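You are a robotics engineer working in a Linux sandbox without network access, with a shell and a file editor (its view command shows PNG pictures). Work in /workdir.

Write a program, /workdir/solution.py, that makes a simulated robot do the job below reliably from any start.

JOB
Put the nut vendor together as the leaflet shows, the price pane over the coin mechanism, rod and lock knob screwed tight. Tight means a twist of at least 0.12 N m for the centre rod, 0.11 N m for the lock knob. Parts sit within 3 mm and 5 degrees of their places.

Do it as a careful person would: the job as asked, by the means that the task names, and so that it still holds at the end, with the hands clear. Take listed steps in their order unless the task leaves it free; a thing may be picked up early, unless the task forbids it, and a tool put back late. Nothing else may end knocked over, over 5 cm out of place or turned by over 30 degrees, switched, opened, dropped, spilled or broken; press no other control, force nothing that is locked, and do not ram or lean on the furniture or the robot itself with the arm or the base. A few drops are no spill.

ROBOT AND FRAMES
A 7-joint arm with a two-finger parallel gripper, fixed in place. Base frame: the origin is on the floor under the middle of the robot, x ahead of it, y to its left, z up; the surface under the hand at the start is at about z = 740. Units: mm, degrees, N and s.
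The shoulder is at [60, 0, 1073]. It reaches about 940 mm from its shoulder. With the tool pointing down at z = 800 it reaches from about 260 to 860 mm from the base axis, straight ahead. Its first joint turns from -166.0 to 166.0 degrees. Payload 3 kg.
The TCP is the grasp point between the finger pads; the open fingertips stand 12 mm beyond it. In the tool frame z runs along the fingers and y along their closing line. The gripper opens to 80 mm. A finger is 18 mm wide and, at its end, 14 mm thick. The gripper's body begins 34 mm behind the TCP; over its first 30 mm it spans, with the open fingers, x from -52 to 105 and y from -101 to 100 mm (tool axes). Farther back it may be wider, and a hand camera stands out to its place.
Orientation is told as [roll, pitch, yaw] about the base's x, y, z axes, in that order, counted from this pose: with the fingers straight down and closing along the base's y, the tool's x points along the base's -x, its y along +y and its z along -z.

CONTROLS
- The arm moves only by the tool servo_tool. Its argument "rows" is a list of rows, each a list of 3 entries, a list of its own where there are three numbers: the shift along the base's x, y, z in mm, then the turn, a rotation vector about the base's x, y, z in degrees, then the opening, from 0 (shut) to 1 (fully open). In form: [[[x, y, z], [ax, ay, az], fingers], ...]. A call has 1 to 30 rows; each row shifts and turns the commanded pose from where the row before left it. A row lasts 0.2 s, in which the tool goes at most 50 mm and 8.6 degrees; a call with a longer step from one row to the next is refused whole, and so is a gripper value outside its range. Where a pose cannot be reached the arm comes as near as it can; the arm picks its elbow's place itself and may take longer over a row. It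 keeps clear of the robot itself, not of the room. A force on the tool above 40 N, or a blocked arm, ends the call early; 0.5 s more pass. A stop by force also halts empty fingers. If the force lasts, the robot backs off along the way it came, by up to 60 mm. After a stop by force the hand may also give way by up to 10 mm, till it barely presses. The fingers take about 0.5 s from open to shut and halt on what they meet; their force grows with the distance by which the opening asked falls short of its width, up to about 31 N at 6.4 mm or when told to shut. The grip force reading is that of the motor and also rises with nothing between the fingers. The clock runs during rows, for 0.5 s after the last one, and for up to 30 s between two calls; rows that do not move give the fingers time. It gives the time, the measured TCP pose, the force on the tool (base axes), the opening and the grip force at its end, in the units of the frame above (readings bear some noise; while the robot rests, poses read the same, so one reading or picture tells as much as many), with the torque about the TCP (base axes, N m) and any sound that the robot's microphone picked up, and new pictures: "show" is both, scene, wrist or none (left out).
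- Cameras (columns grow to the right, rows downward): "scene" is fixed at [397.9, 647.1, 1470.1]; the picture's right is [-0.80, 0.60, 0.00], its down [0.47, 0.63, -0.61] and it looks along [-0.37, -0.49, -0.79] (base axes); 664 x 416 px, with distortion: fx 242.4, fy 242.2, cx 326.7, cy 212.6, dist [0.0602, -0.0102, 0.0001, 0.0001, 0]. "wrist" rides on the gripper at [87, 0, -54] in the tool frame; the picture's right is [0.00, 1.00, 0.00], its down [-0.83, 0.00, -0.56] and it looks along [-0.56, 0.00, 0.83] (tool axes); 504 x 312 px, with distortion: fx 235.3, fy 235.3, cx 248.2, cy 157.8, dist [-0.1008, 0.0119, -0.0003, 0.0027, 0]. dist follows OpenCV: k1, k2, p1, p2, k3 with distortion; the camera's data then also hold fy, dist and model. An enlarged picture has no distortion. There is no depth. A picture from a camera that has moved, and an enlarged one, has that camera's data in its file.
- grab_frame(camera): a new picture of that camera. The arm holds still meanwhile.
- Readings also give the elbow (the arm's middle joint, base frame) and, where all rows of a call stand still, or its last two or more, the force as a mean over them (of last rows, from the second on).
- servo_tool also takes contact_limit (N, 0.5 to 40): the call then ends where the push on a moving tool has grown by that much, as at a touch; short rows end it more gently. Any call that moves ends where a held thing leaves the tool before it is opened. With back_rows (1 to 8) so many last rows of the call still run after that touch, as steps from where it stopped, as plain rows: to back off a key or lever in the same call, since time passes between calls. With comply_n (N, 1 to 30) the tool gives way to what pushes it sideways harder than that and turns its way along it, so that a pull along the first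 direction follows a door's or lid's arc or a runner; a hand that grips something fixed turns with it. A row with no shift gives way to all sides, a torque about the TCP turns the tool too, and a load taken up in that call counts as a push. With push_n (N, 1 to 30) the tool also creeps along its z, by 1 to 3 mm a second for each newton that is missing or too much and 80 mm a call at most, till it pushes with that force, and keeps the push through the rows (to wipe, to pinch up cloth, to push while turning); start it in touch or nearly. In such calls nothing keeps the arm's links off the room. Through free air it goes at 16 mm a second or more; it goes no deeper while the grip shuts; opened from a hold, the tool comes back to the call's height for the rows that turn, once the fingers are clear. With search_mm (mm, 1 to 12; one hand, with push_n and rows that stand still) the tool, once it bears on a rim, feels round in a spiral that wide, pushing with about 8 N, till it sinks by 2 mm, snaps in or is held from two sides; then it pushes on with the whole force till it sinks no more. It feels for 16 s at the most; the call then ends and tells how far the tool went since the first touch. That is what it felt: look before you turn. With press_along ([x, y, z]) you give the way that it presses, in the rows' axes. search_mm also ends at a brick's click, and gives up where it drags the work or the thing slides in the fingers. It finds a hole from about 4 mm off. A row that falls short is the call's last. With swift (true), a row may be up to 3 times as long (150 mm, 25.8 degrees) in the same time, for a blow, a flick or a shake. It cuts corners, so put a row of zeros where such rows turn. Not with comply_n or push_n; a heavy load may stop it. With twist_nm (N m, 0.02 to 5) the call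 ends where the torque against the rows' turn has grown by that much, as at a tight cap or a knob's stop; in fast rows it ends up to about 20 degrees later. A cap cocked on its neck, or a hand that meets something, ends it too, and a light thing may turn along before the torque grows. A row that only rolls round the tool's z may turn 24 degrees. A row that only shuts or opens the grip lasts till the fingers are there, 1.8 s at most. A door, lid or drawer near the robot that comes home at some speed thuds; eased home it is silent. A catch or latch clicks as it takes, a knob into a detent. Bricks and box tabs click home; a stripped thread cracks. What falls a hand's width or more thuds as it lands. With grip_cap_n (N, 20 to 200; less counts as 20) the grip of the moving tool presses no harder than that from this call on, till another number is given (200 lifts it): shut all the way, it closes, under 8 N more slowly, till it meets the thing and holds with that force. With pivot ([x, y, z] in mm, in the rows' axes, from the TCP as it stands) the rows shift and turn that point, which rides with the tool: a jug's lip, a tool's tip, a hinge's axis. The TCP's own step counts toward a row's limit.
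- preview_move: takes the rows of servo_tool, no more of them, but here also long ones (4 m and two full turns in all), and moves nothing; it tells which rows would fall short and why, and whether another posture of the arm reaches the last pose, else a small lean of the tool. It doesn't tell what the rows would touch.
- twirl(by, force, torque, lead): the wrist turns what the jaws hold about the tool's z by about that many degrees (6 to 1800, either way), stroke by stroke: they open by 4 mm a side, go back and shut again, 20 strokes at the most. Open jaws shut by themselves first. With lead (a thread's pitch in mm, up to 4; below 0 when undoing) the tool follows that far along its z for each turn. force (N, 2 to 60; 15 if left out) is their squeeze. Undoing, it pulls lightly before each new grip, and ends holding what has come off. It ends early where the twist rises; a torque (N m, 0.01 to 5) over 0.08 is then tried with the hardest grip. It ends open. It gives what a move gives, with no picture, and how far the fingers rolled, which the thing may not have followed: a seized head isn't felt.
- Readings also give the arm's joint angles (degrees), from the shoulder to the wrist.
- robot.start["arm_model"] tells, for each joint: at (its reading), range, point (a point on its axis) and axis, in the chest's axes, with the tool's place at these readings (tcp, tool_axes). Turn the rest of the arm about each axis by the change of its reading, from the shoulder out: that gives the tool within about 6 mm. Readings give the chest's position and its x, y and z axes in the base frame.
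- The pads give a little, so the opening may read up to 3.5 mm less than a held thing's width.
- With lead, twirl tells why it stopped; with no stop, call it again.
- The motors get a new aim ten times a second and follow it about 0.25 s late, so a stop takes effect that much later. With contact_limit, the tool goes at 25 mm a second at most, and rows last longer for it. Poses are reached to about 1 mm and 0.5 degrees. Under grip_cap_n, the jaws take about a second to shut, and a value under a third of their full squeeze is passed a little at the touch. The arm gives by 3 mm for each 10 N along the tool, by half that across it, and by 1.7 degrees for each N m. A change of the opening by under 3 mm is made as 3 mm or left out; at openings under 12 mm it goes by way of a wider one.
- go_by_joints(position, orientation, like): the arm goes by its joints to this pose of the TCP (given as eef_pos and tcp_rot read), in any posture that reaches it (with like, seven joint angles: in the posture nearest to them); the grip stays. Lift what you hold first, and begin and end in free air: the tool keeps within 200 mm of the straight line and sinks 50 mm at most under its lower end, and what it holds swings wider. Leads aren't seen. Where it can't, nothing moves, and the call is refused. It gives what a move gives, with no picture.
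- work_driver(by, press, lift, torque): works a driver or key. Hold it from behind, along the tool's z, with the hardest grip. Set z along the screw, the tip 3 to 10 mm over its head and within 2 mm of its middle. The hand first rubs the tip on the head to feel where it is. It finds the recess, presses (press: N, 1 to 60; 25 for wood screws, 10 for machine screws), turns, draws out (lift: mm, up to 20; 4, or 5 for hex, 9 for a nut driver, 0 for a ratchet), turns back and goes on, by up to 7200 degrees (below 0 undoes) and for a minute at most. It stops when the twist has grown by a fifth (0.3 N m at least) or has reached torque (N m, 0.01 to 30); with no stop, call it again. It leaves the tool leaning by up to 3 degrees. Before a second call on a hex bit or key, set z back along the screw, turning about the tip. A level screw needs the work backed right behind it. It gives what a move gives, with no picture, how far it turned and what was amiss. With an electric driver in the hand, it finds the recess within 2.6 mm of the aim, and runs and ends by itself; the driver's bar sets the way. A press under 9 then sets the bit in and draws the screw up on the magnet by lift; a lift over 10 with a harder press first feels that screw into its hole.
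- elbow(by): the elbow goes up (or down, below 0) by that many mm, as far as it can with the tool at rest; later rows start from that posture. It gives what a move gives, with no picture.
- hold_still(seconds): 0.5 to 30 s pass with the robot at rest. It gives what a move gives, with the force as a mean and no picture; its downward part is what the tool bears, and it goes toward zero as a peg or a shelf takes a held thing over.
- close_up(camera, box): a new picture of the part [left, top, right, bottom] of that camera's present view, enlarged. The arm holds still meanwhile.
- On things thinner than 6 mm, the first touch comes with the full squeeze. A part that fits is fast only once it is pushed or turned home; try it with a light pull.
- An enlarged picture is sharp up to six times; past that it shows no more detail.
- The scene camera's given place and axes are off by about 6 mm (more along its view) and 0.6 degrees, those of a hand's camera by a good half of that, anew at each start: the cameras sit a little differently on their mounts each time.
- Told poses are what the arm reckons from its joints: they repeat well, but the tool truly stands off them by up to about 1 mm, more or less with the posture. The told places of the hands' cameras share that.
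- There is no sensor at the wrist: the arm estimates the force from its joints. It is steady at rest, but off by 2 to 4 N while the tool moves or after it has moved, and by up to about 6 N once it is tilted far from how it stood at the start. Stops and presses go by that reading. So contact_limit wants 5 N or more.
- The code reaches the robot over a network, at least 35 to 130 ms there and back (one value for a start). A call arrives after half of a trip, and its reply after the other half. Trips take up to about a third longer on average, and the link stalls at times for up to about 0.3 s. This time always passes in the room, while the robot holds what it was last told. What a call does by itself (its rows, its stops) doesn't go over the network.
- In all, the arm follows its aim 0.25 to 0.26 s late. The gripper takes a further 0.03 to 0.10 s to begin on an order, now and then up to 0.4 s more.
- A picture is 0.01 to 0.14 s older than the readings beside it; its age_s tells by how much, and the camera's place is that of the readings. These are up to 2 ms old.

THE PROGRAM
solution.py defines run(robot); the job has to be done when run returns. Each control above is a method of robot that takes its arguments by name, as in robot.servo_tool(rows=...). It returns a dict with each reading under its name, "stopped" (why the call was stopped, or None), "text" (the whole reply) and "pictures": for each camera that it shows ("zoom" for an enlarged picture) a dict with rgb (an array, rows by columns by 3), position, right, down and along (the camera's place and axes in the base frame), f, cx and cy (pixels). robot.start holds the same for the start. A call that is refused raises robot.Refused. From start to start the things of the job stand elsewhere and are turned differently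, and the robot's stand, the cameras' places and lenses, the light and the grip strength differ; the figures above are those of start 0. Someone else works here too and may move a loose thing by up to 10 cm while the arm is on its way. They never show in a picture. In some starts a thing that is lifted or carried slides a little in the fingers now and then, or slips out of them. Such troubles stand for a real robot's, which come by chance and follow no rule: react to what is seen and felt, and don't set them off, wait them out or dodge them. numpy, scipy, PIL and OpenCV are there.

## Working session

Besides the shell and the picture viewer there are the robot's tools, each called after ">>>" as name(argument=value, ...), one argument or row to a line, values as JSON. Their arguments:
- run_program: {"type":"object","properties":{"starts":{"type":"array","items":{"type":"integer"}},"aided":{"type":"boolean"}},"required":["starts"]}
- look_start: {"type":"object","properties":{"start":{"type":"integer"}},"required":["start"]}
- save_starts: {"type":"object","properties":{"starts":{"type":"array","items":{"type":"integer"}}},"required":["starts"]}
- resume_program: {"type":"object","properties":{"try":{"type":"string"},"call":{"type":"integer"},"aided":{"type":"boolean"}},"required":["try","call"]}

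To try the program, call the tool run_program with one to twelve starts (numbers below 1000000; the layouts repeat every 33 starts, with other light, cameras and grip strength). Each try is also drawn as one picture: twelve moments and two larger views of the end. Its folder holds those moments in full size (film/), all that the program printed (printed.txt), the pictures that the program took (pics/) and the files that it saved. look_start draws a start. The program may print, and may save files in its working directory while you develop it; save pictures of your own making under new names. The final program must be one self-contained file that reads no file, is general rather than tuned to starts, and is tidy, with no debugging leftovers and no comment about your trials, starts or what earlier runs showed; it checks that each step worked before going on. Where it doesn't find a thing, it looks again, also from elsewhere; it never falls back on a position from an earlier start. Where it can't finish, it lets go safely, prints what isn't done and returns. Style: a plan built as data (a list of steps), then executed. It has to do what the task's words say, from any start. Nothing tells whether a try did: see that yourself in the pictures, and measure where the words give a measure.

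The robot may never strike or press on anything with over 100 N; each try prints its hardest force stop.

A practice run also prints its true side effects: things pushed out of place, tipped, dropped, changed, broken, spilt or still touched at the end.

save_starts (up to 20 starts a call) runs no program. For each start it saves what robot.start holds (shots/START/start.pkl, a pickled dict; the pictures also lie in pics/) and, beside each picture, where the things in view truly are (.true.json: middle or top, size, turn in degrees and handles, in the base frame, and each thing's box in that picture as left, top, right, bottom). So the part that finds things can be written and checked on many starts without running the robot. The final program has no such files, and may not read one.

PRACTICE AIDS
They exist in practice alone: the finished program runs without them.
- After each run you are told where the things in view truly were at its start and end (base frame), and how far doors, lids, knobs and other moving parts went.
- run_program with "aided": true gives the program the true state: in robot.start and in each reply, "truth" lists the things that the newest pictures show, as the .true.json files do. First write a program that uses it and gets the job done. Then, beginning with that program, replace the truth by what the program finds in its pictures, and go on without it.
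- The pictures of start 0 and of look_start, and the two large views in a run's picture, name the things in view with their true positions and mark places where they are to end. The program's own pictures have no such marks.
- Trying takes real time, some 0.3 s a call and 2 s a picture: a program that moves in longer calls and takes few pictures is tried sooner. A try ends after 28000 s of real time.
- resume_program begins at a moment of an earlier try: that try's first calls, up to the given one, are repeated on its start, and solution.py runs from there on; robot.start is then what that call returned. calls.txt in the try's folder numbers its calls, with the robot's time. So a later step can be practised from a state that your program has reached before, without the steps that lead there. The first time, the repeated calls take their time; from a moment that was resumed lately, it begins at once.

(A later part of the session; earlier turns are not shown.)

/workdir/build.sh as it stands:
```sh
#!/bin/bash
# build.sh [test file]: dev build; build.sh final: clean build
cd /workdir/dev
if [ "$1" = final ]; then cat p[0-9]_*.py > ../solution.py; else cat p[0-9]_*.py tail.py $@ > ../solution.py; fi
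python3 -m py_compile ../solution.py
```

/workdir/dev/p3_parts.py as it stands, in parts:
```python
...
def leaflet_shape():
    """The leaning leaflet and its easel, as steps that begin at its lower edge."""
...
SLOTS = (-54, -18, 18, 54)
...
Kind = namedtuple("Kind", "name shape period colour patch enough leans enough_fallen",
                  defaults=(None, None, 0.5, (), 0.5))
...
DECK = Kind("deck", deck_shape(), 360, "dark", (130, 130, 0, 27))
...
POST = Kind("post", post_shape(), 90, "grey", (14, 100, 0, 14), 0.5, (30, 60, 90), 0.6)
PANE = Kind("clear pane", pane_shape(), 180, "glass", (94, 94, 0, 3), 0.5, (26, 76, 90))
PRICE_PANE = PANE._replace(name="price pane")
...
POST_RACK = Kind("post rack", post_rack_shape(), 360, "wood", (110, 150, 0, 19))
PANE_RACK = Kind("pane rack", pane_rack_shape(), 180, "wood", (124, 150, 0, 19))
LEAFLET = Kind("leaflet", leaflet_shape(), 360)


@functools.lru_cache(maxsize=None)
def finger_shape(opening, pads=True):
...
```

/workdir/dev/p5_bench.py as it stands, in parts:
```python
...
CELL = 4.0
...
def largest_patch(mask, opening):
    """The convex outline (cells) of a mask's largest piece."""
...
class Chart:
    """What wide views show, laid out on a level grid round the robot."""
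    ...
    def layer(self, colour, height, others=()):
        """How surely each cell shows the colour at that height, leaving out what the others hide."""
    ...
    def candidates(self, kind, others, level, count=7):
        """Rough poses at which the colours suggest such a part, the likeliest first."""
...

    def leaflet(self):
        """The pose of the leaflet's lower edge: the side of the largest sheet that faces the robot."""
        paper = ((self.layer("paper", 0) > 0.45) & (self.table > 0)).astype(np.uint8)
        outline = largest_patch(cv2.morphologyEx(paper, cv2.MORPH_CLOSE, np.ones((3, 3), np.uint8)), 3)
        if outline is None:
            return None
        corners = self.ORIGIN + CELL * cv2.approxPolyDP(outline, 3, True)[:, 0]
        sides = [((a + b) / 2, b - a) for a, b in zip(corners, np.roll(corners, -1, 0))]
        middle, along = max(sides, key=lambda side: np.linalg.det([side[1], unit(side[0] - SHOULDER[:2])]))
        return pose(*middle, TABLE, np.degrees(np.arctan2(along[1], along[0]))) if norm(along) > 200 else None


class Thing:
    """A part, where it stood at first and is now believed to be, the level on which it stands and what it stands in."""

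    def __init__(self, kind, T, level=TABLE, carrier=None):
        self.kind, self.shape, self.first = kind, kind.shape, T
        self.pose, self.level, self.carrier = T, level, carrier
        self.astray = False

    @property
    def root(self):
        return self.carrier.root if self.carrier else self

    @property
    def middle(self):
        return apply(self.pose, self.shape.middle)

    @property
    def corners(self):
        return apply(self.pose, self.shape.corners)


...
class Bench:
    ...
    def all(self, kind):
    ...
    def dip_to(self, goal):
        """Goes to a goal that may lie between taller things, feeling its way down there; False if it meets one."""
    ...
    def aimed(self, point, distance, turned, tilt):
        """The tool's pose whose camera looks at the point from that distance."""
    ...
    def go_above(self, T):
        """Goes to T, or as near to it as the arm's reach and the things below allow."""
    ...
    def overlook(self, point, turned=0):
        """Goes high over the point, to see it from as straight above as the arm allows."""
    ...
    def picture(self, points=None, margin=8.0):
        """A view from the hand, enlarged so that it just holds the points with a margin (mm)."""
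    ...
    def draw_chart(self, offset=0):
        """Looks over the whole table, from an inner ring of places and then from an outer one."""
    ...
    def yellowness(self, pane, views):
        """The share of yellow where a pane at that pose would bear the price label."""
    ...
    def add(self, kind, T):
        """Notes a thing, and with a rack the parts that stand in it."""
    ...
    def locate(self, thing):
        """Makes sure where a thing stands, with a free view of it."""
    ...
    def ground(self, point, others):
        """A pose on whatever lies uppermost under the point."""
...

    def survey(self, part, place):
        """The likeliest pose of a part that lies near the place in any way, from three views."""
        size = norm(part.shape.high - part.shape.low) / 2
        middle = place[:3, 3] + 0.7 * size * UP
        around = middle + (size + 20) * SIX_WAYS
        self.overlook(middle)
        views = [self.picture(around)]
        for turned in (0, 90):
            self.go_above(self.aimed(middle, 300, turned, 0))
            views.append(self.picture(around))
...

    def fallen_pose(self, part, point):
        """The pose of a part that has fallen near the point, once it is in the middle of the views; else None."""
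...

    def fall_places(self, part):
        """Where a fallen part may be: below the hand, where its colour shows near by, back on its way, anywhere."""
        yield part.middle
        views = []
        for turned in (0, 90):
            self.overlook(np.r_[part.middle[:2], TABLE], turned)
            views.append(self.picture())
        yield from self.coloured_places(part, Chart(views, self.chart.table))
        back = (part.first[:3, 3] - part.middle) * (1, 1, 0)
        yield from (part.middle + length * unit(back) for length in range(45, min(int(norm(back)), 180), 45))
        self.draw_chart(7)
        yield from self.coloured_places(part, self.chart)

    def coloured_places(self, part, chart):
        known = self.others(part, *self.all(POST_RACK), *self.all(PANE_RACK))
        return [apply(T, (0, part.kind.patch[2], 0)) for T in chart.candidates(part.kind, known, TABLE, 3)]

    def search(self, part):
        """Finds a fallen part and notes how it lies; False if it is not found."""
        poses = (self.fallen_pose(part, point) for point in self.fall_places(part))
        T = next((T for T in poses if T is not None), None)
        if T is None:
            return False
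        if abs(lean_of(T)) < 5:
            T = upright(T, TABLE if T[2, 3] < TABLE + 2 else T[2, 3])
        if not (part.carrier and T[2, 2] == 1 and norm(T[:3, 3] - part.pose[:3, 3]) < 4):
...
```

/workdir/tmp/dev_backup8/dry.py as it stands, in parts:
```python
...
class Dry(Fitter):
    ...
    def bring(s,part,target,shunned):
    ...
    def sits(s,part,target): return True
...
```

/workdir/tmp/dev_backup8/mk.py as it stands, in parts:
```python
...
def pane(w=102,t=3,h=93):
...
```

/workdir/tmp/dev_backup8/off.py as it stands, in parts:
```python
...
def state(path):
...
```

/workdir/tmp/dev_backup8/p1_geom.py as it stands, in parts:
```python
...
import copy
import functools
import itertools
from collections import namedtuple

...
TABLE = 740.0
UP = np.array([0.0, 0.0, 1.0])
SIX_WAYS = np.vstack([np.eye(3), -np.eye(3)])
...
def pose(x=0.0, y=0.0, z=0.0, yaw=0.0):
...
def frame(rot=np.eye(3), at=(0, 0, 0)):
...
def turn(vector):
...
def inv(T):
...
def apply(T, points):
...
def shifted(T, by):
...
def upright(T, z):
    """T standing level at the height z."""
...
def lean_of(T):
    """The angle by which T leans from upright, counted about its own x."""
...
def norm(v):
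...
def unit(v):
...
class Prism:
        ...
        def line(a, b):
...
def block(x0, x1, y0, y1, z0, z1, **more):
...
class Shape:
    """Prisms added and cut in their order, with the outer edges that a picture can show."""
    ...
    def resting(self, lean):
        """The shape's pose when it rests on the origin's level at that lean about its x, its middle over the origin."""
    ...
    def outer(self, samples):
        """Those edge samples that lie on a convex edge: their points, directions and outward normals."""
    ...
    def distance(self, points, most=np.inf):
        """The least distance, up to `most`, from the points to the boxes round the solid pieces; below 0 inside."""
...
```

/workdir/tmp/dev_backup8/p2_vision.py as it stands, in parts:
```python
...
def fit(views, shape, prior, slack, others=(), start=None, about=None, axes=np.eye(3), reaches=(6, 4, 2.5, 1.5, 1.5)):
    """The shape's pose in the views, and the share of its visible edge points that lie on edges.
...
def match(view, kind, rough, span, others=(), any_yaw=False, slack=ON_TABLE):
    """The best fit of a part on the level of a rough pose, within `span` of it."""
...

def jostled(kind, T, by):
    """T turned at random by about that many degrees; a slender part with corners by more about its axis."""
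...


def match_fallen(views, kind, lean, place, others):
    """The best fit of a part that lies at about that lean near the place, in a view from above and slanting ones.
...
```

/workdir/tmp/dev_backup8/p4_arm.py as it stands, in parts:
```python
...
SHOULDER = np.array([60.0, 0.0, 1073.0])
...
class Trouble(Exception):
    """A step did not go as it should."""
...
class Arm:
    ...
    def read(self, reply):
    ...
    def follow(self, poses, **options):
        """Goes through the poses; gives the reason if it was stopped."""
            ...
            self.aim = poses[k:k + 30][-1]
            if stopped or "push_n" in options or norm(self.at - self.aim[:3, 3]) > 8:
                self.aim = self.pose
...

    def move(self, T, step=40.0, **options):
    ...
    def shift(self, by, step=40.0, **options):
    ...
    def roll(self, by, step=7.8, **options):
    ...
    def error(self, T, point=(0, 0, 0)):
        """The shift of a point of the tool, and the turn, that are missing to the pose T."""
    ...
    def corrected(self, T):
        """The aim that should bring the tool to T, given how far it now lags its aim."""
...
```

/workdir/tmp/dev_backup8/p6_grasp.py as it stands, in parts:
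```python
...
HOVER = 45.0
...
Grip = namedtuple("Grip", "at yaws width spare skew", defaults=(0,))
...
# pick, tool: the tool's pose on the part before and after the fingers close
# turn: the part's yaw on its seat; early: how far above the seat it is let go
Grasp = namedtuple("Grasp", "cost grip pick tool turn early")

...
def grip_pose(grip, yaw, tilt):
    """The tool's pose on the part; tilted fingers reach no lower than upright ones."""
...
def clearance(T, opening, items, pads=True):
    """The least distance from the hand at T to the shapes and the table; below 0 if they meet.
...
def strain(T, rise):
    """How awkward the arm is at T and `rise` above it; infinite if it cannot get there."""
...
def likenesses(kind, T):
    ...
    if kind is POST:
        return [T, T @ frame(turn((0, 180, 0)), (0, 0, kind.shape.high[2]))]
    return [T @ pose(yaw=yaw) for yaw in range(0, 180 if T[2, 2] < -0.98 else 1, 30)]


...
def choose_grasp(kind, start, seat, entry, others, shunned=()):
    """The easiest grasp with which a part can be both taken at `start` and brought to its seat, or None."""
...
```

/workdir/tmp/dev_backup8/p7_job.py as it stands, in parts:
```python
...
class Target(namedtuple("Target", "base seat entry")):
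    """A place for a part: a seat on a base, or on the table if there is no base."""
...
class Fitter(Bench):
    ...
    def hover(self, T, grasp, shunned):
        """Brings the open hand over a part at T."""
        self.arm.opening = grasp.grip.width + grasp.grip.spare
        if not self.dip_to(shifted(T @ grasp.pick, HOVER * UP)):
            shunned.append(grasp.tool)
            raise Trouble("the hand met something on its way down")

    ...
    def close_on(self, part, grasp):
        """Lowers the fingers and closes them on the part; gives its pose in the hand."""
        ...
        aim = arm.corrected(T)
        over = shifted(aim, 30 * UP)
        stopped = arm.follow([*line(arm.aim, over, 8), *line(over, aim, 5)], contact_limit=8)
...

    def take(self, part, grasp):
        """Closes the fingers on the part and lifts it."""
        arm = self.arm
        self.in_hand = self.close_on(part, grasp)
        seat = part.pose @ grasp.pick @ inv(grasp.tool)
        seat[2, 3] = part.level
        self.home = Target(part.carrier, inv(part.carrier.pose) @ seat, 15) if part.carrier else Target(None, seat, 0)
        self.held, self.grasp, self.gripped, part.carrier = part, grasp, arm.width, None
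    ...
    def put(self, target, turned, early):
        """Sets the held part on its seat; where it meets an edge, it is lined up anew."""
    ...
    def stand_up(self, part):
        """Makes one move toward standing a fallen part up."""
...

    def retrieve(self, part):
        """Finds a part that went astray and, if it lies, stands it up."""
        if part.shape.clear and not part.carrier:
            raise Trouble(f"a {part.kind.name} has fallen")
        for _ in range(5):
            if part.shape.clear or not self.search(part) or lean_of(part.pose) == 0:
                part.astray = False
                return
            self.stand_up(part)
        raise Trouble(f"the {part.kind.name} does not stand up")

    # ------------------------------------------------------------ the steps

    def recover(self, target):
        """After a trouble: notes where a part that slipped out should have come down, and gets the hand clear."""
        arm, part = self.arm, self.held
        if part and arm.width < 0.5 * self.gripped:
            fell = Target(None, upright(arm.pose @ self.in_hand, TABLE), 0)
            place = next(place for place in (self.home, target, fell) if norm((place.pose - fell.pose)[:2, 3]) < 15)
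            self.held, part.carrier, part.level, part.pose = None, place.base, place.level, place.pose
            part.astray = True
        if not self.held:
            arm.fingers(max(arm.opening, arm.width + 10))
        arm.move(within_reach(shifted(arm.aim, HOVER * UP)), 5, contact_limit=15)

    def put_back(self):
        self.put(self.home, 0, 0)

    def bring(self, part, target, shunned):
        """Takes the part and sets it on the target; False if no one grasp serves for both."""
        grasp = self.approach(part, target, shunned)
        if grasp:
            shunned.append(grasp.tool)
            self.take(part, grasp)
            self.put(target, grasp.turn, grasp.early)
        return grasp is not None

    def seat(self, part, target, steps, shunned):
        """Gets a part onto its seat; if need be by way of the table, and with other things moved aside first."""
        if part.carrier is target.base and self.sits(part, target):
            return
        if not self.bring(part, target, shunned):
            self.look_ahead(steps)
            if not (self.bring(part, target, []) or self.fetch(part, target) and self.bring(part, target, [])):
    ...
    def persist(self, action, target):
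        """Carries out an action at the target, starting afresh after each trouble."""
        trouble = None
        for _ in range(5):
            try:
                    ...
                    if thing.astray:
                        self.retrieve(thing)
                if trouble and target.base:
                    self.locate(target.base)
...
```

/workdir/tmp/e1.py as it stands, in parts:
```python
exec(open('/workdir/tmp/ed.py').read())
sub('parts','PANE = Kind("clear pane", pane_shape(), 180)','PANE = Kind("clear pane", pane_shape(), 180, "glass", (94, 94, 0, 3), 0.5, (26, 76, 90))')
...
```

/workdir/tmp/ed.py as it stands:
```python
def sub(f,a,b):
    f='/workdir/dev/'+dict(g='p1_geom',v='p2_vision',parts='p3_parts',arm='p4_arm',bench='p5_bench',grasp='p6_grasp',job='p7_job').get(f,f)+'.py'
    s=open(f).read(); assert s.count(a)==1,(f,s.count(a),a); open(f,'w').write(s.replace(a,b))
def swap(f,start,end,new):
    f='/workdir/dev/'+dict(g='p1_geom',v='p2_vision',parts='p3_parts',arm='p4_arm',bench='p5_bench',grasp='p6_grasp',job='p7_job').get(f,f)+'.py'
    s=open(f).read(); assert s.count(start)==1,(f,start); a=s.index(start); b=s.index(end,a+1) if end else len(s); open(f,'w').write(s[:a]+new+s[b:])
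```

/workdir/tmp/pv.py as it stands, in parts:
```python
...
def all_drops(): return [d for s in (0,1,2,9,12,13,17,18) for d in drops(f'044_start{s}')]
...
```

```bash
cd /workdir && cat > tmp/l5.py <<'E'
exec(open('/workdir/tmp/pv.py').read().split("if __name__")[0])
D=all_drops()[int(sys.argv[1])::2]
SIDES=Shape([block(-51,51,-1.5,1.5,0,93,edges='s')],1.0,clear=True)
for d in D:
    n=d['new']; c=np.array(n['centre']); b=state(f"/workdir/runs/{d['run']}/state{20+d['j']}.pkl")
    if n['tilt']>40: continue
    rack=b.all(PANE_RACK)[0].pose; home=inv(rack)@d['belief']
    y=min(SLOTS,key=lambda y:abs(y-home[1,3])); V=d['V'][2:]
    away=np.sign(rack[:2,1]@(rack[:2,3]-SHOULDER[:2]))
    H=[(5,l) for l in (-5,0,5)]+[(z,l) for l in (-32,-26,-20,-12,12,20,26,32) for z in (17,)]
    out=[]
    for z,l in H:
        T=rack@frame(turn((-away*l,0,0)),(0,y,z))
        f=fit(V,SIDES,T,(1.5,1.5,1.5,2,0.7,1),d['O'],axes=rack[:3,:3],about=np.zeros(3),reaches=(5,4,3,2.5,2,2))
        out.append(f)
    k=np.argmax([f.share for f in out]); f=out[k]; loc=apply(inv(rack),c)
    print(d['run'][9:],d['j'],'tilt',n['tilt'],'dy',round((loc[1]-y)*away),' '.join(f'{x.share*100:3.0f}' for x in out),H[k],f'lean {lean_of(f.pose):.0f}',(apply(f.pose,PANE.shape.middle)-c).round(1),f.points,flush=True)
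E
export OMP_NUM_THREADS=1; (python3 tmp/l5.py 0 > tmp/a.txt 2>&1 & python3 tmp/l5.py 1 > tmp/b.txt 2>&1; wait); sort -n tmp/a.txt tmp/b.txt
python3 - <<'E'
import cv2,numpy as np
cv2.imwrite('/workdir/tmp/m.png',np.vstack([cv2.imread(f'/workdir/tmp/p_{k}.jpg') for k in ('0_2','2_0','13_2','12_0')]))
E
```

```text
0 0 tilt 5 dy -3  44  28  20  10  17  29  22  15  15  16  14 (5, -5) lean 4 [-2.  -0.3  0.6] 422
0 1 tilt 5 dy -3  62  38  17  12  16  19  31  12  11  11  12 (5, -5) lean 4 [ 1.1 -0.3  0.6] 426
0 2 tilt 27 dy -21  11   7   8  25  70  32  11   8  10  11  10 (17, -26) lean 27 [-0.3  0.4 -1. ] 477
1 0 tilt 2 dy -1  40  57  32   9  16  28  18  23  24  22  25 (5, 0) lean -1 [ 1.  -1.  -0.2] 360
1 1 tilt 0 dy 0  55  60  51  16  35  25  23  29  17  16  18 (5, 0) lean -1 [ 1.1 -1.2  0.8] 435
1 2 tilt 5 dy 3  38  44  52  12  20  16  22  31  16  17  15 (5, 5) lean 4 [ 0.7 -0.4  0.7] 440
2 0 tilt 26 dy 23  19  19  26  11  12  23  26  30  61  69  57 (17, 26) lean -26 [-1.6 -1.9 -2.7] 474
2 2 tilt 3 dy 2  39  53  47  21  28  28  20  14  16  16  16 (5, 0) lean -2 [-0.5 -0.5  0.9] 424
2 3 tilt 5 dy 3  36  58  53  12  20  17  16  33  24  22  14 (5, 0) lean -4 [-1.6 -2.1  1.1] 435
9 0 tilt 5 dy -3  63  44  32  20  20  24  31  22  19  20  19 (5, -5) lean -5 [-0.8  0.7  1.2] 282
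9 1 tilt 5 dy -3  58  32  22  17  24  23  28  18  16  18  15 (5, -5) lean -5 [-0.6  0.7  1. ] 299
9 2 tilt 5 dy 4  22  41  54  29  24  26  20  30  18  14  16 (5, 5) lean 5 [-1.   0.3  0.6] 420
12 0 tilt 5 dy -4  62  42  27  28  31  26  35  27  29  29  29 (5, -5) lean -5 [-0.2  0.2  0.3] 343
12 1 tilt 2 dy -2  58  75  27  25  27  34  33  28  22  25  25 (5, 0) lean -2 [ 0.4  0.8 -0.4] 302
12 2 tilt 5 dy -4  73  35  26  23  48  23  43  23  20  19  20 (5, -5) lean -5 [0.4 1.1 0.5] 315
13 0 tilt 5 dy 2  37  43  66  12  14  14  26  31  27  28  25 (5, 5) lean 5 [0.5 1.9 0.5] 440
13 1 tilt 1 dy 0  61  67  67  34  23  32  38  33  31  33  31 (5, 0) lean 1 [-0.3  0.6 -0.2] 427
13 2 tilt 27 dy -22  16  15  13  33  61  27  17  14  13  15  15 (17, -26) lean -27 [0.3 1.6 0.2] 316
17 0 tilt 5 dy -4  64  32  19  14  29  25  37  19  21  20  18 (5, -5) lean -5 [ 0.8 -0.4  0.4] 307
17 1 tilt 0 dy 0  49  67  32  19  18  19  19  22  16  18  17 (5, 0) lean -0 [-0.1  0.6  0.7] 319
17 2 tilt 1 dy 1  54  67  33  19  25  18  28  20  19  16  17 (5, 0) lean 1 [-1.3 -0.8 -0.1] 356
18 1 tilt 0 dy 2  51  59  34  23  25  21  30  29  24  25  24 (5, 0) lean -0 [-1.2 -1.8  0.3] 406
18 2 tilt 2 dy 3  39  64  50  19  32  24  41  37  22  21  22 (5, 0) lean -2 [-2.4 -3.2  0.5] 425
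```

View /workdir/tmp/m.png

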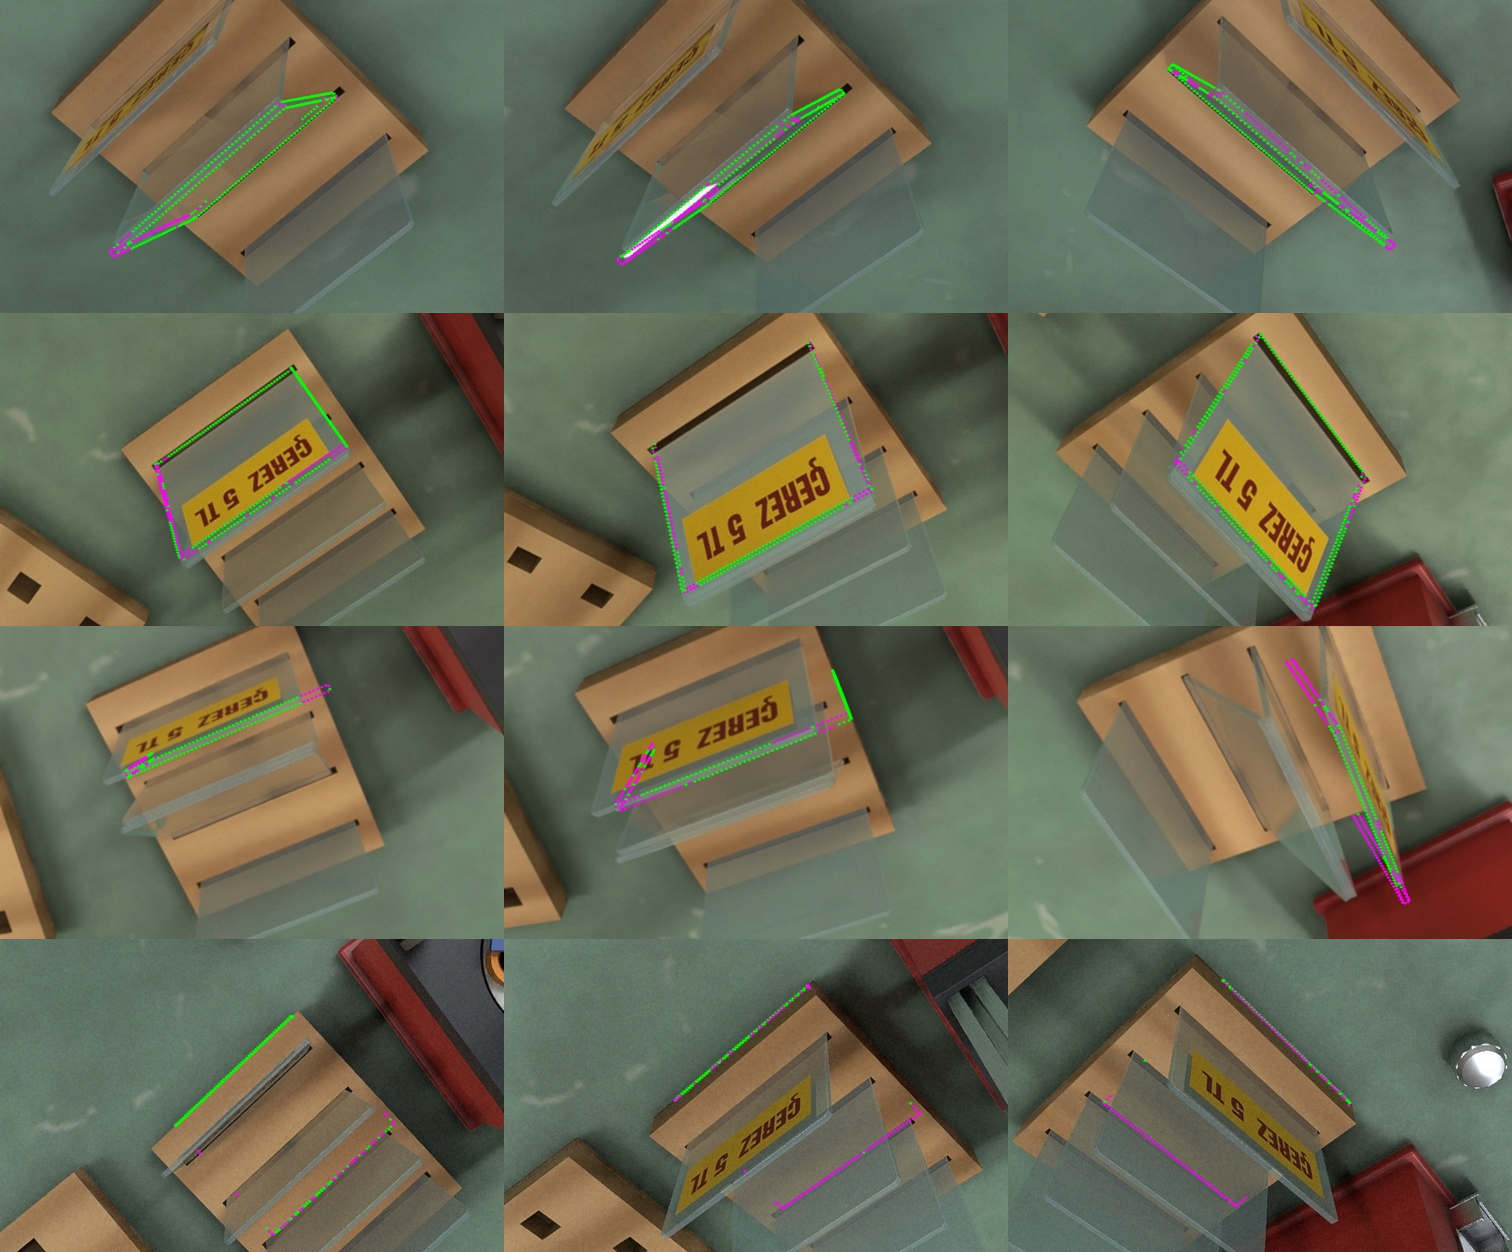

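```bash
cd /workdir && grep -h "approach cost.*at(0, 0, 89)" runs/043_start*/log.txt | awk '{print $9,$NF}' | sort | uniq -c; cat > tmp/e2.py <<'E'
exec(open('/workdir/tmp/ed.py').read())
sub('g','import functools\n','import functools\nimport heapq\n')
sub('parts','0.5, (26, 76, 90))','0.5, (60, 76, 90))')
sub('parts','''LEAFLET = Kind("leaflet", leaflet_shape(), 360)
''','''LEAFLET = Kind("leaflet", leaflet_shape(), 360)
TABLE_EDGE = Kind("table's edge", Shape([block(-250, 250, 0, 500, -20, 0, edges="t")], 5.0), 360)
PANE_SIDES = Shape([block(-51, 51, -1.5, 1.5, 0, 93, edges="s")], 1.0, clear=True)
''')
swap('bench','    def leaflet(self):','\n\nclass Thing','''    def near_side(self, mask):
        """The pose of that side of a mask's largest piece which faces the robot; None if there is no long one."""
        outline = largest_patch(mask, 3)
        if outline is None:
            return None
        corners = self.ORIGIN + CELL * cv2.approxPolyDP(outline, 3, True)[:, 0]
        sides = [((a + b) / 2, b - a) for a, b in zip(corners, np.roll(corners, -1, 0))]
        middle, along = max(sides, key=lambda side: np.linalg.det([side[1], unit(side[0] - SHOULDER[:2])]))
        return pose(*middle, TABLE, np.degrees(np.arctan2(along[1], along[0]))) if norm(along) > 200 else None

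    def leaflet(self):
        """The pose of the leaflet's lower edge."""
        paper = ((self.layer("paper", 0) > 0.45) & (self.table > 0)).astype(np.uint8)
        return self.near_side(cv2.morphologyEx(paper, cv2.MORPH_CLOSE, np.ones((3, 3), np.uint8)))
''')
swap('bench','    def survey(self, part, place):','    def fallen_pose','''    def views_round(self, middle, size):
        """A view from above and two slanting ones of what lies within `size` of a point."""
        around = middle + (size + 20) * SIX_WAYS
        self.overlook(middle)
        views = [self.picture(around)]
        for turned in (0, 90):
            self.go_above(self.aimed(middle, 300, turned, 0))
            views.append(self.picture(around))
        return views

    def survey(self, part, place):
        """The likeliest pose of a part that lies near the place in any way."""
        size = norm(part.shape.high - part.shape.low) / 2
        views = self.views_round(place[:3, 3] + (0.2 if part.shape.clear else 0.7) * size * UP, size)
        leans = part.kind.leans if part.shape.clear else (0, *part.kind.leans)
        fits = [match_fallen(views, part.kind, lean, place, self.others(part)) for lean in leans]
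        return max(fits, key=lambda found: found.share)

''')
swap('bench','    def fall_places(self, part):','    def coloured_places','''    def fall_places(self, part):
        """Where a fallen part may be: below the hand, where its colour shows near by, back on its way, anywhere.

        A pane's faint edges are easily mistaken, so its tint is gone by first.
        """
        back = (part.first[:3, 3] - part.middle) * (1, 1, 0)
        way = [part.middle + length * unit(back) for length in range(0, min(int(norm(back)) + 1, 180), 45)]
        if not part.shape.clear:
            yield way[0]
        views = []
        for turned in (0, 90):
            self.overlook(np.r_[part.middle[:2], TABLE], turned)
            views.append(self.picture())
        yield from self.coloured_places(part, Chart(views, self.chart.table))
        if not part.shape.clear:
            yield from way[1:]
        self.draw_chart(7)
        yield from self.coloured_places(part, self.chart)
        if part.shape.clear:
            yield from way

''')
sub('bench','''        if abs(lean_of(T)) < 5:
''','''        if part.kind is PRICE_PANE:
            views = Chart([self.picture()], self.chart.table).views
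            T = max(T, T @ upended(part.shape), key=lambda way_up: self.yellowness(way_up, views))
        if abs(lean_of(T)) < 5:
''')
open('/workdir/dev/p5_bench.py','a').write('''
    def slot_of(self, pane):
        """A pane's first pose on its rack."""
        return inv(self.all(PANE_RACK)[0].first) @ pane.first

    def search_rack(self, pane):
        """Looks whether a pane stands in its slot or leans from about there, and notes it; False if it does neither."""
        rack = self.all(PANE_RACK)[0]
        self.locate(rack)
        slot = rack.pose @ self.slot_of(pane)
        views = self.views_round(apply(slot, pane.shape.middle), 60)
        stances = [(0, 0, lean) for lean in (-5, 0, 5)]
        stances += [(side * y, 13, side * (0.55 * y - 27)) for side in (-1, 1) for y in range(-6, 25, 6)]
        fits = [fit(views, PANE_SIDES, slot @ frame(turn((lean, 0, 0)), (0, y, z)), (1.5, 1.5, 1.5, 2, 0.7, 1),
                    self.others(pane), about=np.zeros(3), axes=slot[:3, :3], reaches=(5, 4, 3, 2.5, 2, 2))
                for y, z, lean in stances]
        found = max(fits, key=lambda found: found.share)
        if found.share < 0.43:
            return False
        pane.pose, pane.carrier = (slot, rack) if abs(lean_of(found.pose)) < 9 else (found.pose, None)
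        pane.level = pane.pose[2, 3]
        return True
''')
sub('v','''def jostled(''','''def upended(shape):
    """The move that stands a shape on its head, in the same place."""
    return frame(turn((0, 180, 0)), (0, 0, shape.high[2]))


def jostled(''')
sub('grasp','T @ frame(turn((0, 180, 0)), (0, 0, kind.shape.high[2]))','T @ upended(kind.shape)')
sub('grasp','''# turn: the part's yaw on its seat; early: how far above the seat it is let go
Grasp = namedtuple("Grasp", "cost grip pick tool turn early")''','''# turn: the part's yaw on its seat; early: how far above the seat it is let go; side: from where the hand comes
Grasp = namedtuple("Grasp", "cost grip pick tool turn early side", defaults=(UP,))''')
open('/workdir/dev/p6_grasp.py','a').write('''

# ---------------------------------------------------------------- sliding a pane that lies

PRESS = Grip((0, 0, 15.3), tuple(range(0, 360, 15)), 30, 0)
PRESSES = [(yaw, tilt) for tilt in (0, 20, -20, 40, -40) for yaw in PRESS.yaws]
STRIDE = 24.0
OVERHANG = 26.0
SCOOP = 20.0


def lying_frame(T):
    """A frame on the table under the middle of a pane that lies at T, with its y toward the pane's foot."""
    return pose(*apply(T, PANE.shape.middle)[:2], TABLE, np.degrees(np.arctan2(T[0, 2], -T[1, 2])))


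def press_room(spot, press, others):
    """The hand's clearance when its fingertips press on a pane at the spot; 0 if it cannot get there."""
    T = spot @ grip_pose(PRESS, *press)
    return clearance(shifted(T, 8 * UP), PRESS.width, others) if strain(T, 30) < np.inf else 0


class Slideway:
    """A search for the way along which fingertips, pressed on a spot of a pane, can slide it to the table's edge.

    A node counts strides along and across that edge, and degrees of turn.
    """

    def __init__(self, bench, pane, spot, edge):
        self.chart, self.pane, self.spot, self.edge = bench.chart, pane, spot, edge
        self.others = bench.others(pane)
        self.standing = [thing for thing in bench.things if thing is not pane and not thing.carrier]
        self.lying = inv(spot) @ lying_frame(pane.pose)
        self.footprint = np.array([(x, y, 1) for x in np.linspace(-51, 51, 9) for y in np.linspace(-47, 47, 9)])
        self.touches, self.free = (functools.lru_cache(maxsize=None)(test) for test in (self.touches, self.free))

    def place(self, node):
        return shifted(self.spot, STRIDE * self.edge[:3, :2] @ node[:2]) @ pose(yaw=node[2])

    def touches(self, node):
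        """The things that the pane would touch there."""
        points = apply(self.place(node) @ self.lying, self.footprint)
        return {thing for thing in self.standing if thing.shape.distance(apply(inv(thing.pose), points)) < 8}

    def on_table(self, node, margin=50):
        return all(map(self.chart.on_table, apply(self.place(node) @ self.lying, margin * SIX_WAYS)))

    def free(self, node, tilt):
        return press_room(self.place(node), (0, tilt), self.others) > 5

    def serves(self, press, node):
        return self.free((*node[:2], (node[2] + press[0]) % 360), press[1])

    def at_edge(self, node):
        """Whether the pane's top faces the edge there, with room for the arm beside the robot."""
        T = inv(self.edge) @ self.place(node) @ self.lying
        aside = abs(T[0, 3] - apply(inv(self.edge), SHOULDER)[0])
        facing = T[1, 1] if self.pane.kind is PRICE_PANE else abs(T[1, 1])
        return (facing > 0.99 and T[1, 3] < 100 and 320 < aside < 500
                and not self.touches(node) and not self.touches((node[0], node[1] - 3, node[2]))
                and self.on_table((node[0], node[1] + 4, node[2]), 130))

    def nodes(self):
        """The cheapest way, which touches nothing but what the pane lies against and leaves that soon."""
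        start = (0, 0, 0)
        moves = [(i, j, 0) for i in (-1, 0, 1) for j in (-1, 0, 1) if i or j] + [(0, 0, -15), (0, 0, 15)]
        queue, reached = [(0.0, [start])], set()
        while queue:
            cost, way = heapq.heappop(queue)
            node = way[-1]
            if node in reached or not any(all(self.serves(press, end) for end in way[-2:]) for press in PRESSES):
                continue
            reached.add(node)
            if self.at_edge(node):
                return way
            for i, j, turned in moves:
                after = (node[0] + i, node[1] + j, (node[2] + turned) % 360)
                if after not in reached and self.touches(after) <= self.touches(node):
                    if self.on_table(after) or (j > 0 and not self.on_table(node)):
                        length = np.hypot(i, j) or 1.0
                        heapq.heappush(queue, (cost + length * (15 if self.touches(node) else 1), [*way, after]))
        raise Trouble(f"there is no way to slide the {self.pane.kind.name} to the table's edge")

    def legs(self, way):
        """The way cut into lists of places, each as long as one hold of the hand allows."""
        while len(way) > 1:
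            count = max(len(list(itertools.takewhile(functools.partial(self.serves, press), way))) for press in PRESSES)
            yield [self.place(node) for node in way[:count]]
            way = way[count - 1:]
''')
sub('job','''shifted(T @ grasp.pick, HOVER * UP)):
            shunned''','''shifted(T @ grasp.pick, HOVER * grasp.side)):
            shunned''')
sub('job','over = shifted(aim, 30 * UP)','over = shifted(aim, 30 * grasp.side)')
swap('job','    def retrieve(self, part):','    # ------------------------------------------------------------ the steps','''    def retrieve(self, part):
        """Finds a part that went astray and, unless it is a pane, stands it up."""
        if part.shape.clear:
            return self.find_pane(part)
        for _ in range(5):
            if not self.search(part) or lean_of(part.pose) == 0:
                part.astray = False
                return
            self.stand_up(part)
        raise Trouble(f"the {part.kind.name} does not stand up")

    # ------------------------------------------------------------ fallen panes

    def find_pane(self, pane):
        """Notes where a pane that went astray is: on its seat, in or on its rack, or on the table."""
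        base, rack = pane.carrier, self.all(PANE_RACK)[0]
        seated = base and base is not rack and self.sits(pane, Target(base, inv(base.pose) @ pane.pose, 0))
        by_rack = norm((pane.middle - rack.middle)[:2]) < 140 and abs(lean_of(pane.pose)) < 40
        if not (seated or by_rack and self.search_rack(pane) or self.search(pane) or base):
            raise Trouble(f"the {pane.kind.name} cannot be found")
        pane.astray = False

    def slide(self, pane, spots):
        """Presses the fingertips on a lying pane at the first spot, and draws it through the others."""
        arm, others = self.arm, self.others(pane)
        press = max(PRESSES, key=lambda way: min(press_room(spot, way, others) for spot in spots) - abs(way[1]) / 20)
        tool, normal = grip_pose(PRESS, *press), pane.pose[:3, 1]
        tips = apply(spots[0], [(0, 0, 0)]) + np.outer((-22, 22), (spots[0] @ tool)[:3, 1])
        height = max(((pane.middle - tips) @ normal / normal[2]).max() - 1.5, 0)
        T = shifted(spots[0] @ tool, height * UP)
        arm.opening = PRESS.width
        if not self.dip_to(shifted(T, 25 * UP)):
            raise Trouble("the hand met something on its way down")
        arm.move(arm.corrected(shifted(T, -5 * UP)), 3, contact_limit=6)
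        if abs(arm.error(T)[2]) > 3 + 0.3 * height:
            raise Trouble(f"the fingertips do not meet the {pane.kind.name}")
        grasped = inv(arm.pose) @ lying_frame(pane.pose)
        poses = [T for A, B in zip(spots, spots[1:]) for T in line(A @ tool, B @ tool, 4 if height > 3 else 9)]
        for k in range(0, len(poses), 30):
            level = [shifted(T, (arm.aim[2, 3] - T[2, 3]) * UP) for T in poses[k:k + 30]]
            if arm.follow(level, push_n=7, press_along=[0, 0, -1]):
                break
        pane.pose = upright(arm.pose @ grasped, TABLE) @ pane.shape.resting(90)
        arm.shift(30 * UP, 8)
        if norm(arm.error(poses[-1])[:2]) > 8:
            raise Trouble(f"the {pane.kind.name} did not slide")

    def slide_to_edge(self, pane, edge):
        """Draws a pane off whatever it lies against, and on to a place near the table's edge."""
        for _ in range(4):
            rise = pane.pose[:3, 1] * np.sign(pane.pose[2, 1]) * (1, 1, 0)
            slideway = Slideway(self, pane, shifted(lying_frame(pane.pose), 16 * unit(rise) * (norm(rise) > 0.1)), edge)
            way = slideway.nodes()
            if len(way) == 1:
                return
            touching = sum(bool(slideway.touches(node)) for node in way)
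            for spots in slideway.legs(way[:touching + 1] if touching else way):
                self.slide(pane, spots)
            if not self.search(pane):
                break
        raise Trouble(f"the {pane.kind.name} does not get to the table's edge")

    def hang_over(self, pane):
        """Slides a lying pane till its top juts out over the table's edge."""
        edge = self.chart.near_side(self.chart.table)
        self.slide_to_edge(pane, edge)
        edge = edge @ pose(apply(inv(edge), pane.middle)[0])
        self.overlook(pane.middle)
        found = match(self.picture(apply(edge, 90 * SIX_WAYS[[0, 3]]), 30), TABLE_EDGE, edge, 24, self.others())
        if found.share < TABLE_EDGE.enough:
            raise Trouble("the table's edge cannot be made out")
        if pane.pose[:3, 2] @ edge[:3, 1] > 0:
            pane.pose = pane.pose @ upended(pane.shape)
        goal = found.pose @ pose(apply(inv(found.pose), pane.middle)[0], pane.shape.middle[2] - OVERHANG)
        self.slide(pane, [T @ pose(0, 15) for T in (lying_frame(pane.pose), upright(goal, TABLE))])

    def grasp_as_standing(self, pane, T, target):
        grasp = choose_grasp(pane.kind, T, target.pose, target.entry, self.others(pane))
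        if grasp is None:
            raise Trouble(f"there is no way to grasp the fallen {pane.kind.name}")
        return grasp

    def reach_under(self, pane, target):
        """Brings the open hand before a pane's jutting top; gives the grasp, in which the lower finger lifts it."""
        grasp = self.grasp_as_standing(pane, lying_frame(pane.pose), target)
        T = pane.pose @ frame(turn((-SCOOP, 0, 0))) @ grasp.tool
        T = shifted(T, pane.shape.high[2] * (1 - np.cos(np.radians(SCOOP))) * T[:3, 2] + 2 * UP)
        grasp = grasp._replace(pick=inv(pane.pose) @ T, side=-T[:3, 2], grip=grasp.grip._replace(spare=77))
        self.hover(pane.pose, grasp, [])
        return grasp

    def tip_up(self, pane, target):
        """Tips a pane off the neighbour that it leans on, with a finger behind both; gives the grasp on its top."""
        jut = pane.shape.high[2] * pane.pose[:3, 2] * (1, 1, 0)
        pane.pose = upright(pane.pose, TABLE + PANE_RACK.shape.high[2])
        grasp = self.grasp_as_standing(pane, pane.pose, target)
        opening, tool = np.clip(2 * norm(jut) - 14, 20, 80), shifted(grasp.tool, 4 * UP)
        grasp = grasp._replace(grip=grasp.grip._replace(spare=opening - grasp.grip.width), pick=tool, tool=tool)
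        behind = (norm(jut) + 7 - opening / 2) * unit(jut)
        self.hover(shifted(pane.pose, behind), grasp, [])
        for aside in (behind, 0):
            self.arm.move(self.arm.corrected(shifted(pane.pose @ tool, aside - 5.5 * UP)), 4, contact_limit=7)
        return grasp._replace(side=0 * UP)

    def take_fallen(self, pane, target):
        """Takes a pane that leans or lies, and turns it to hang straight down."""
        pane.astray, leaning = True, abs(lean_of(pane.pose)) < 40
        if not leaning:
            self.hang_over(pane)
        self.take(pane, (self.tip_up if leaning else self.reach_under)(pane, target))
        pane.astray, self.home = False, Target(self.all(PANE_RACK)[0], self.slot_of(pane), 15)
        if not leaning:
            self.go_above(shifted(lying_frame(pane.pose) @ pose(0, 60), 60 * UP) @ self.grasp.tool)

''')
sub('job','''        if not self.bring(part, target, shunned):
            self.look_ahead''','''        if part.shape.clear and not part.carrier:
            self.take_fallen(part, target)
            self.put(target, self.grasp.turn, self.grasp.early)
        elif not self.bring(part, target, shunned):
            self.look_ahead''')
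sub('job','''        trouble = None
        for _ in range(5):''','''        trouble = None
        for _ in range(6):''')
sub('arm','''            if stopped or "push_n" in options or''','''            if stopped or "push_n" in options or''')
E
python3 tmp/e2.py && ./build.sh final && grep -n "push_n" dev/p*.py; grep -rh "push_n\|press" runs/00[6-9]*/printed.txt 2>/dev/null | head
```

```text
      5 -16 0
     44 0 0
dev/p4_arm.py:158:            if stopped or "push_n" in options or norm(self.at - self.aim[:3, 3]) > 8:
dev/p7_job.py:502:            if arm.follow(level, push_n=7, press_along=[0, 0, -1]):
```

```bash
cd /workdir && cat > tmp/e3.py <<'E'
exec(open('/workdir/tmp/ed.py').read())
swap('bench','    def fall_places(self, part):','        T = next((T for T in poses','''    def way_back(self, part):
        """Points from where a part is believed to be, a little way toward where it first stood."""
        back = (part.first[:3, 3] - part.middle) * (1, 1, 0)
        return [part.middle + length * unit(back) for length in range(0, min(int(norm(back)) + 1, 180), 45)]

    def coloured_places(self, part, near):
        """Where a part's colour shows, near its believed place or anywhere; the look is taken once they are needed."""
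        views = []
        for turned in (0, 90) if near else ():
            self.overlook(np.r_[part.middle[:2], TABLE], turned)
            views.append(self.picture())
        if not near:
            self.draw_chart(7)
        chart = Chart(views, self.chart.table) if near else self.chart
        known = self.others(part, *self.all(POST_RACK), *self.all(PANE_RACK))
        yield from (apply(T, (0, part.kind.patch[2], 0)) for T in chart.candidates(part.kind, known, TABLE, 3))

    def search(self, part, *places):
        """Looks for a fallen part at the places in turn and notes how it lies; False if it is not found."""
        poses = (self.fallen_pose(part, point) for point in itertools.chain(*places))
''')
swap('job','    def retrieve(self, part):','    # ------------------------------------------------------------ fallen panes','''    def retrieve(self, part):
        """Finds a part that went astray and, if it lies, stands it up."""
        for _ in range(5):
            below, *back = self.way_back(part)
            found = self.search(part, [below], self.coloured_places(part, True), back, self.coloured_places(part, False))
            if not found or lean_of(part.pose) == 0:
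                return
            self.stand_up(part)
        raise Trouble(f"the {part.kind.name} does not stand up")

''')
swap('job','    def find_pane(self, pane):','    def slide(self','''    def find_pane(self, pane):
        """Notes where a stray pane is; as its faint edges are easily mistaken, its tint on the table comes first."""
        base = pane.carrier
        if base and base.kind is DECK and self.sits(pane, Target(base, inv(base.pose) @ pane.pose, 0)):
            return
        if not (self.search(pane, self.coloured_places(pane, True)) or self.search_rack(pane)
                or self.search(pane, self.coloured_places(pane, False), [] if base else self.way_back(pane)) or base):
            raise Trouble(f"the {pane.kind.name} cannot be found")

''')
sub('job','''                        self.retrieve(thing)
''','''                        (self.find_pane if thing.shape.clear else self.retrieve)(thing)
                        thing.astray = False
''')
sub('job','''            rise = pane.pose[:3, 1] * np.sign(pane.pose[2, 1]) * (1, 1, 0)
            slideway = Slideway(self, pane, shifted(lying_frame(pane.pose), 16 * unit(rise) * (norm(rise) > 0.1)), edge)
''','''            downhill = pane.pose[:3, 1] * np.sign(pane.pose[2, 1]) * (1, 1, 0)
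            spot = shifted(lying_frame(pane.pose), 16 * unit(downhill) * (norm(downhill) > 0.1))
            slideway = Slideway(self, pane, spot, edge)
''')
sub('job','            if not self.search(pane):\n','            if not self.search(pane, [pane.middle], self.coloured_places(pane, True)):\n')
sub('job','''        self.in_hand = self.close_on(part, grasp)
        seat =''','''        part.astray = part.shape.clear
        self.in_hand, part.astray = self.close_on(part, grasp), False
        seat =''')
sub('job','pane.astray, self.home = False, Target(','self.home = Target(')
E
python3 tmp/e3.py && ./build.sh final && cat > tmp/l6.py <<'E'
exec(open('/workdir/tmp/pv.py').read().split("if __name__")[0])
D=[d for d in all_drops() if d['new']['tilt']>40][int(sys.argv[1])::2]
for d in D:
    n=d['new']; b=state(f"/workdir/runs/{d['run']}/state{20+d['j']}.pkl")
    pane=[t for t in b.things if t.shape.clear and norm(t.pose[:3,3]-d['belief'][:3,3])<1][0]
    f=max((match_fallen(d['V'][2:],PANE,l,b.ground(d['middle'],d['O']),d['O']) for l in (76,90)),key=lambda f:f.share)
    pane.pose=f.pose; pane.carrier=None; pane.kind=PRICE_PANE
    edge=b.chart.near_side(b.chart.table); t0=time.time()
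    downhill = pane.pose[:3, 1] * np.sign(pane.pose[2, 1]) * (1, 1, 0)
    spot = shifted(lying_frame(pane.pose), 16 * unit(downhill) * (norm(downhill) > 0.1))
    s=Slideway(b,pane,spot,edge)
    im=np.dstack([b.chart.table*60,b.chart.table*110,b.chart.table*60]).astype(np.uint8); im=cv2.resize(im,None,fx=2,fy=2,interpolation=0)
    def poly(p,c): cv2.polylines(im,[cv2.convexHull(((p[:,:2]-Chart.ORIGIN)/2).astype(np.int32))],True,c,1)
    for t in b.things: poly(t.corners,(255,255,255) if t is not pane else (0,0,255))
    try:
        way=s.nodes(); legs=list(s.legs(way))
        for k,leg in enumerate(legs):
            for T in leg[1:]: poly(apply(T@s.lying,s.footprint),[(0,255,255),(255,200,0),(255,0,255)][k%3])
        print(d['run'],d['j'],len(way),[len(l) for l in legs],'touch',sum(bool(s.touches(n)) for n in way),f'{time.time()-t0:.0f}s',s.free.cache_info().currsize,flush=True)
    except Trouble as e: print(d['run'],d['j'],e,f'{time.time()-t0:.0f}s',s.free.cache_info().currsize,s.touches.cache_info().currsize,flush=True)
    cv2.circle(im,tuple(((SHOULDER[:2]-Chart.ORIGIN)/2).astype(int).tolist()),4,(0,0,255),-1)
    im=im[100:650,200:800] if n['centre'][1]<0 else im[400:950,200:800]
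    cv2.imwrite(f"/workdir/tmp/w_{d['run'][9:]}_{d['j']}.png",im)
E
export OMP_NUM_THREADS=1; rm -f tmp/w_*.png; (timeout 550 python3 tmp/l6.py 0 > tmp/a.txt 2>&1 & timeout 550 python3 tmp/l6.py 1 > tmp/b.txt 2>&1; wait); cat tmp/a.txt tmp/b.txt
python3 - <<'E'
import cv2,numpy as np,glob
I=[cv2.resize(cv2.imread(f),None,fx=.65,fy=.65,interpolation=cv2.INTER_AREA) for f in sorted(glob.glob('/workdir/tmp/w_*.png'))]; I+=[0*I[0]]*(8-len(I))
cv2.imwrite('/workdir/tmp/m.png',np.vstack([np.hstack(I[:4]),np.hstack(I[4:8])]))
E
```

```text
044_start0 3 there is no way to slide the price pane to the table's edge 0s 120 0
044_start9 3 there is no way to slide the price pane to the table's edge 9s 9105 3366
044_start13 3 there is no way to slide the price pane to the table's edge 0s 120 0
044_start18 0 18 [18] touch 4 8s 4134
044_start1 3 there is no way to slide the price pane to the table's edge 0s 120 0
044_start12 3 30 [30] touch 0 25s 19804
044_start17 3 30 [30] touch 0 28s 21448
044_start18 3 there is no way to slide the price pane to the table's edge 0s 120 0
```

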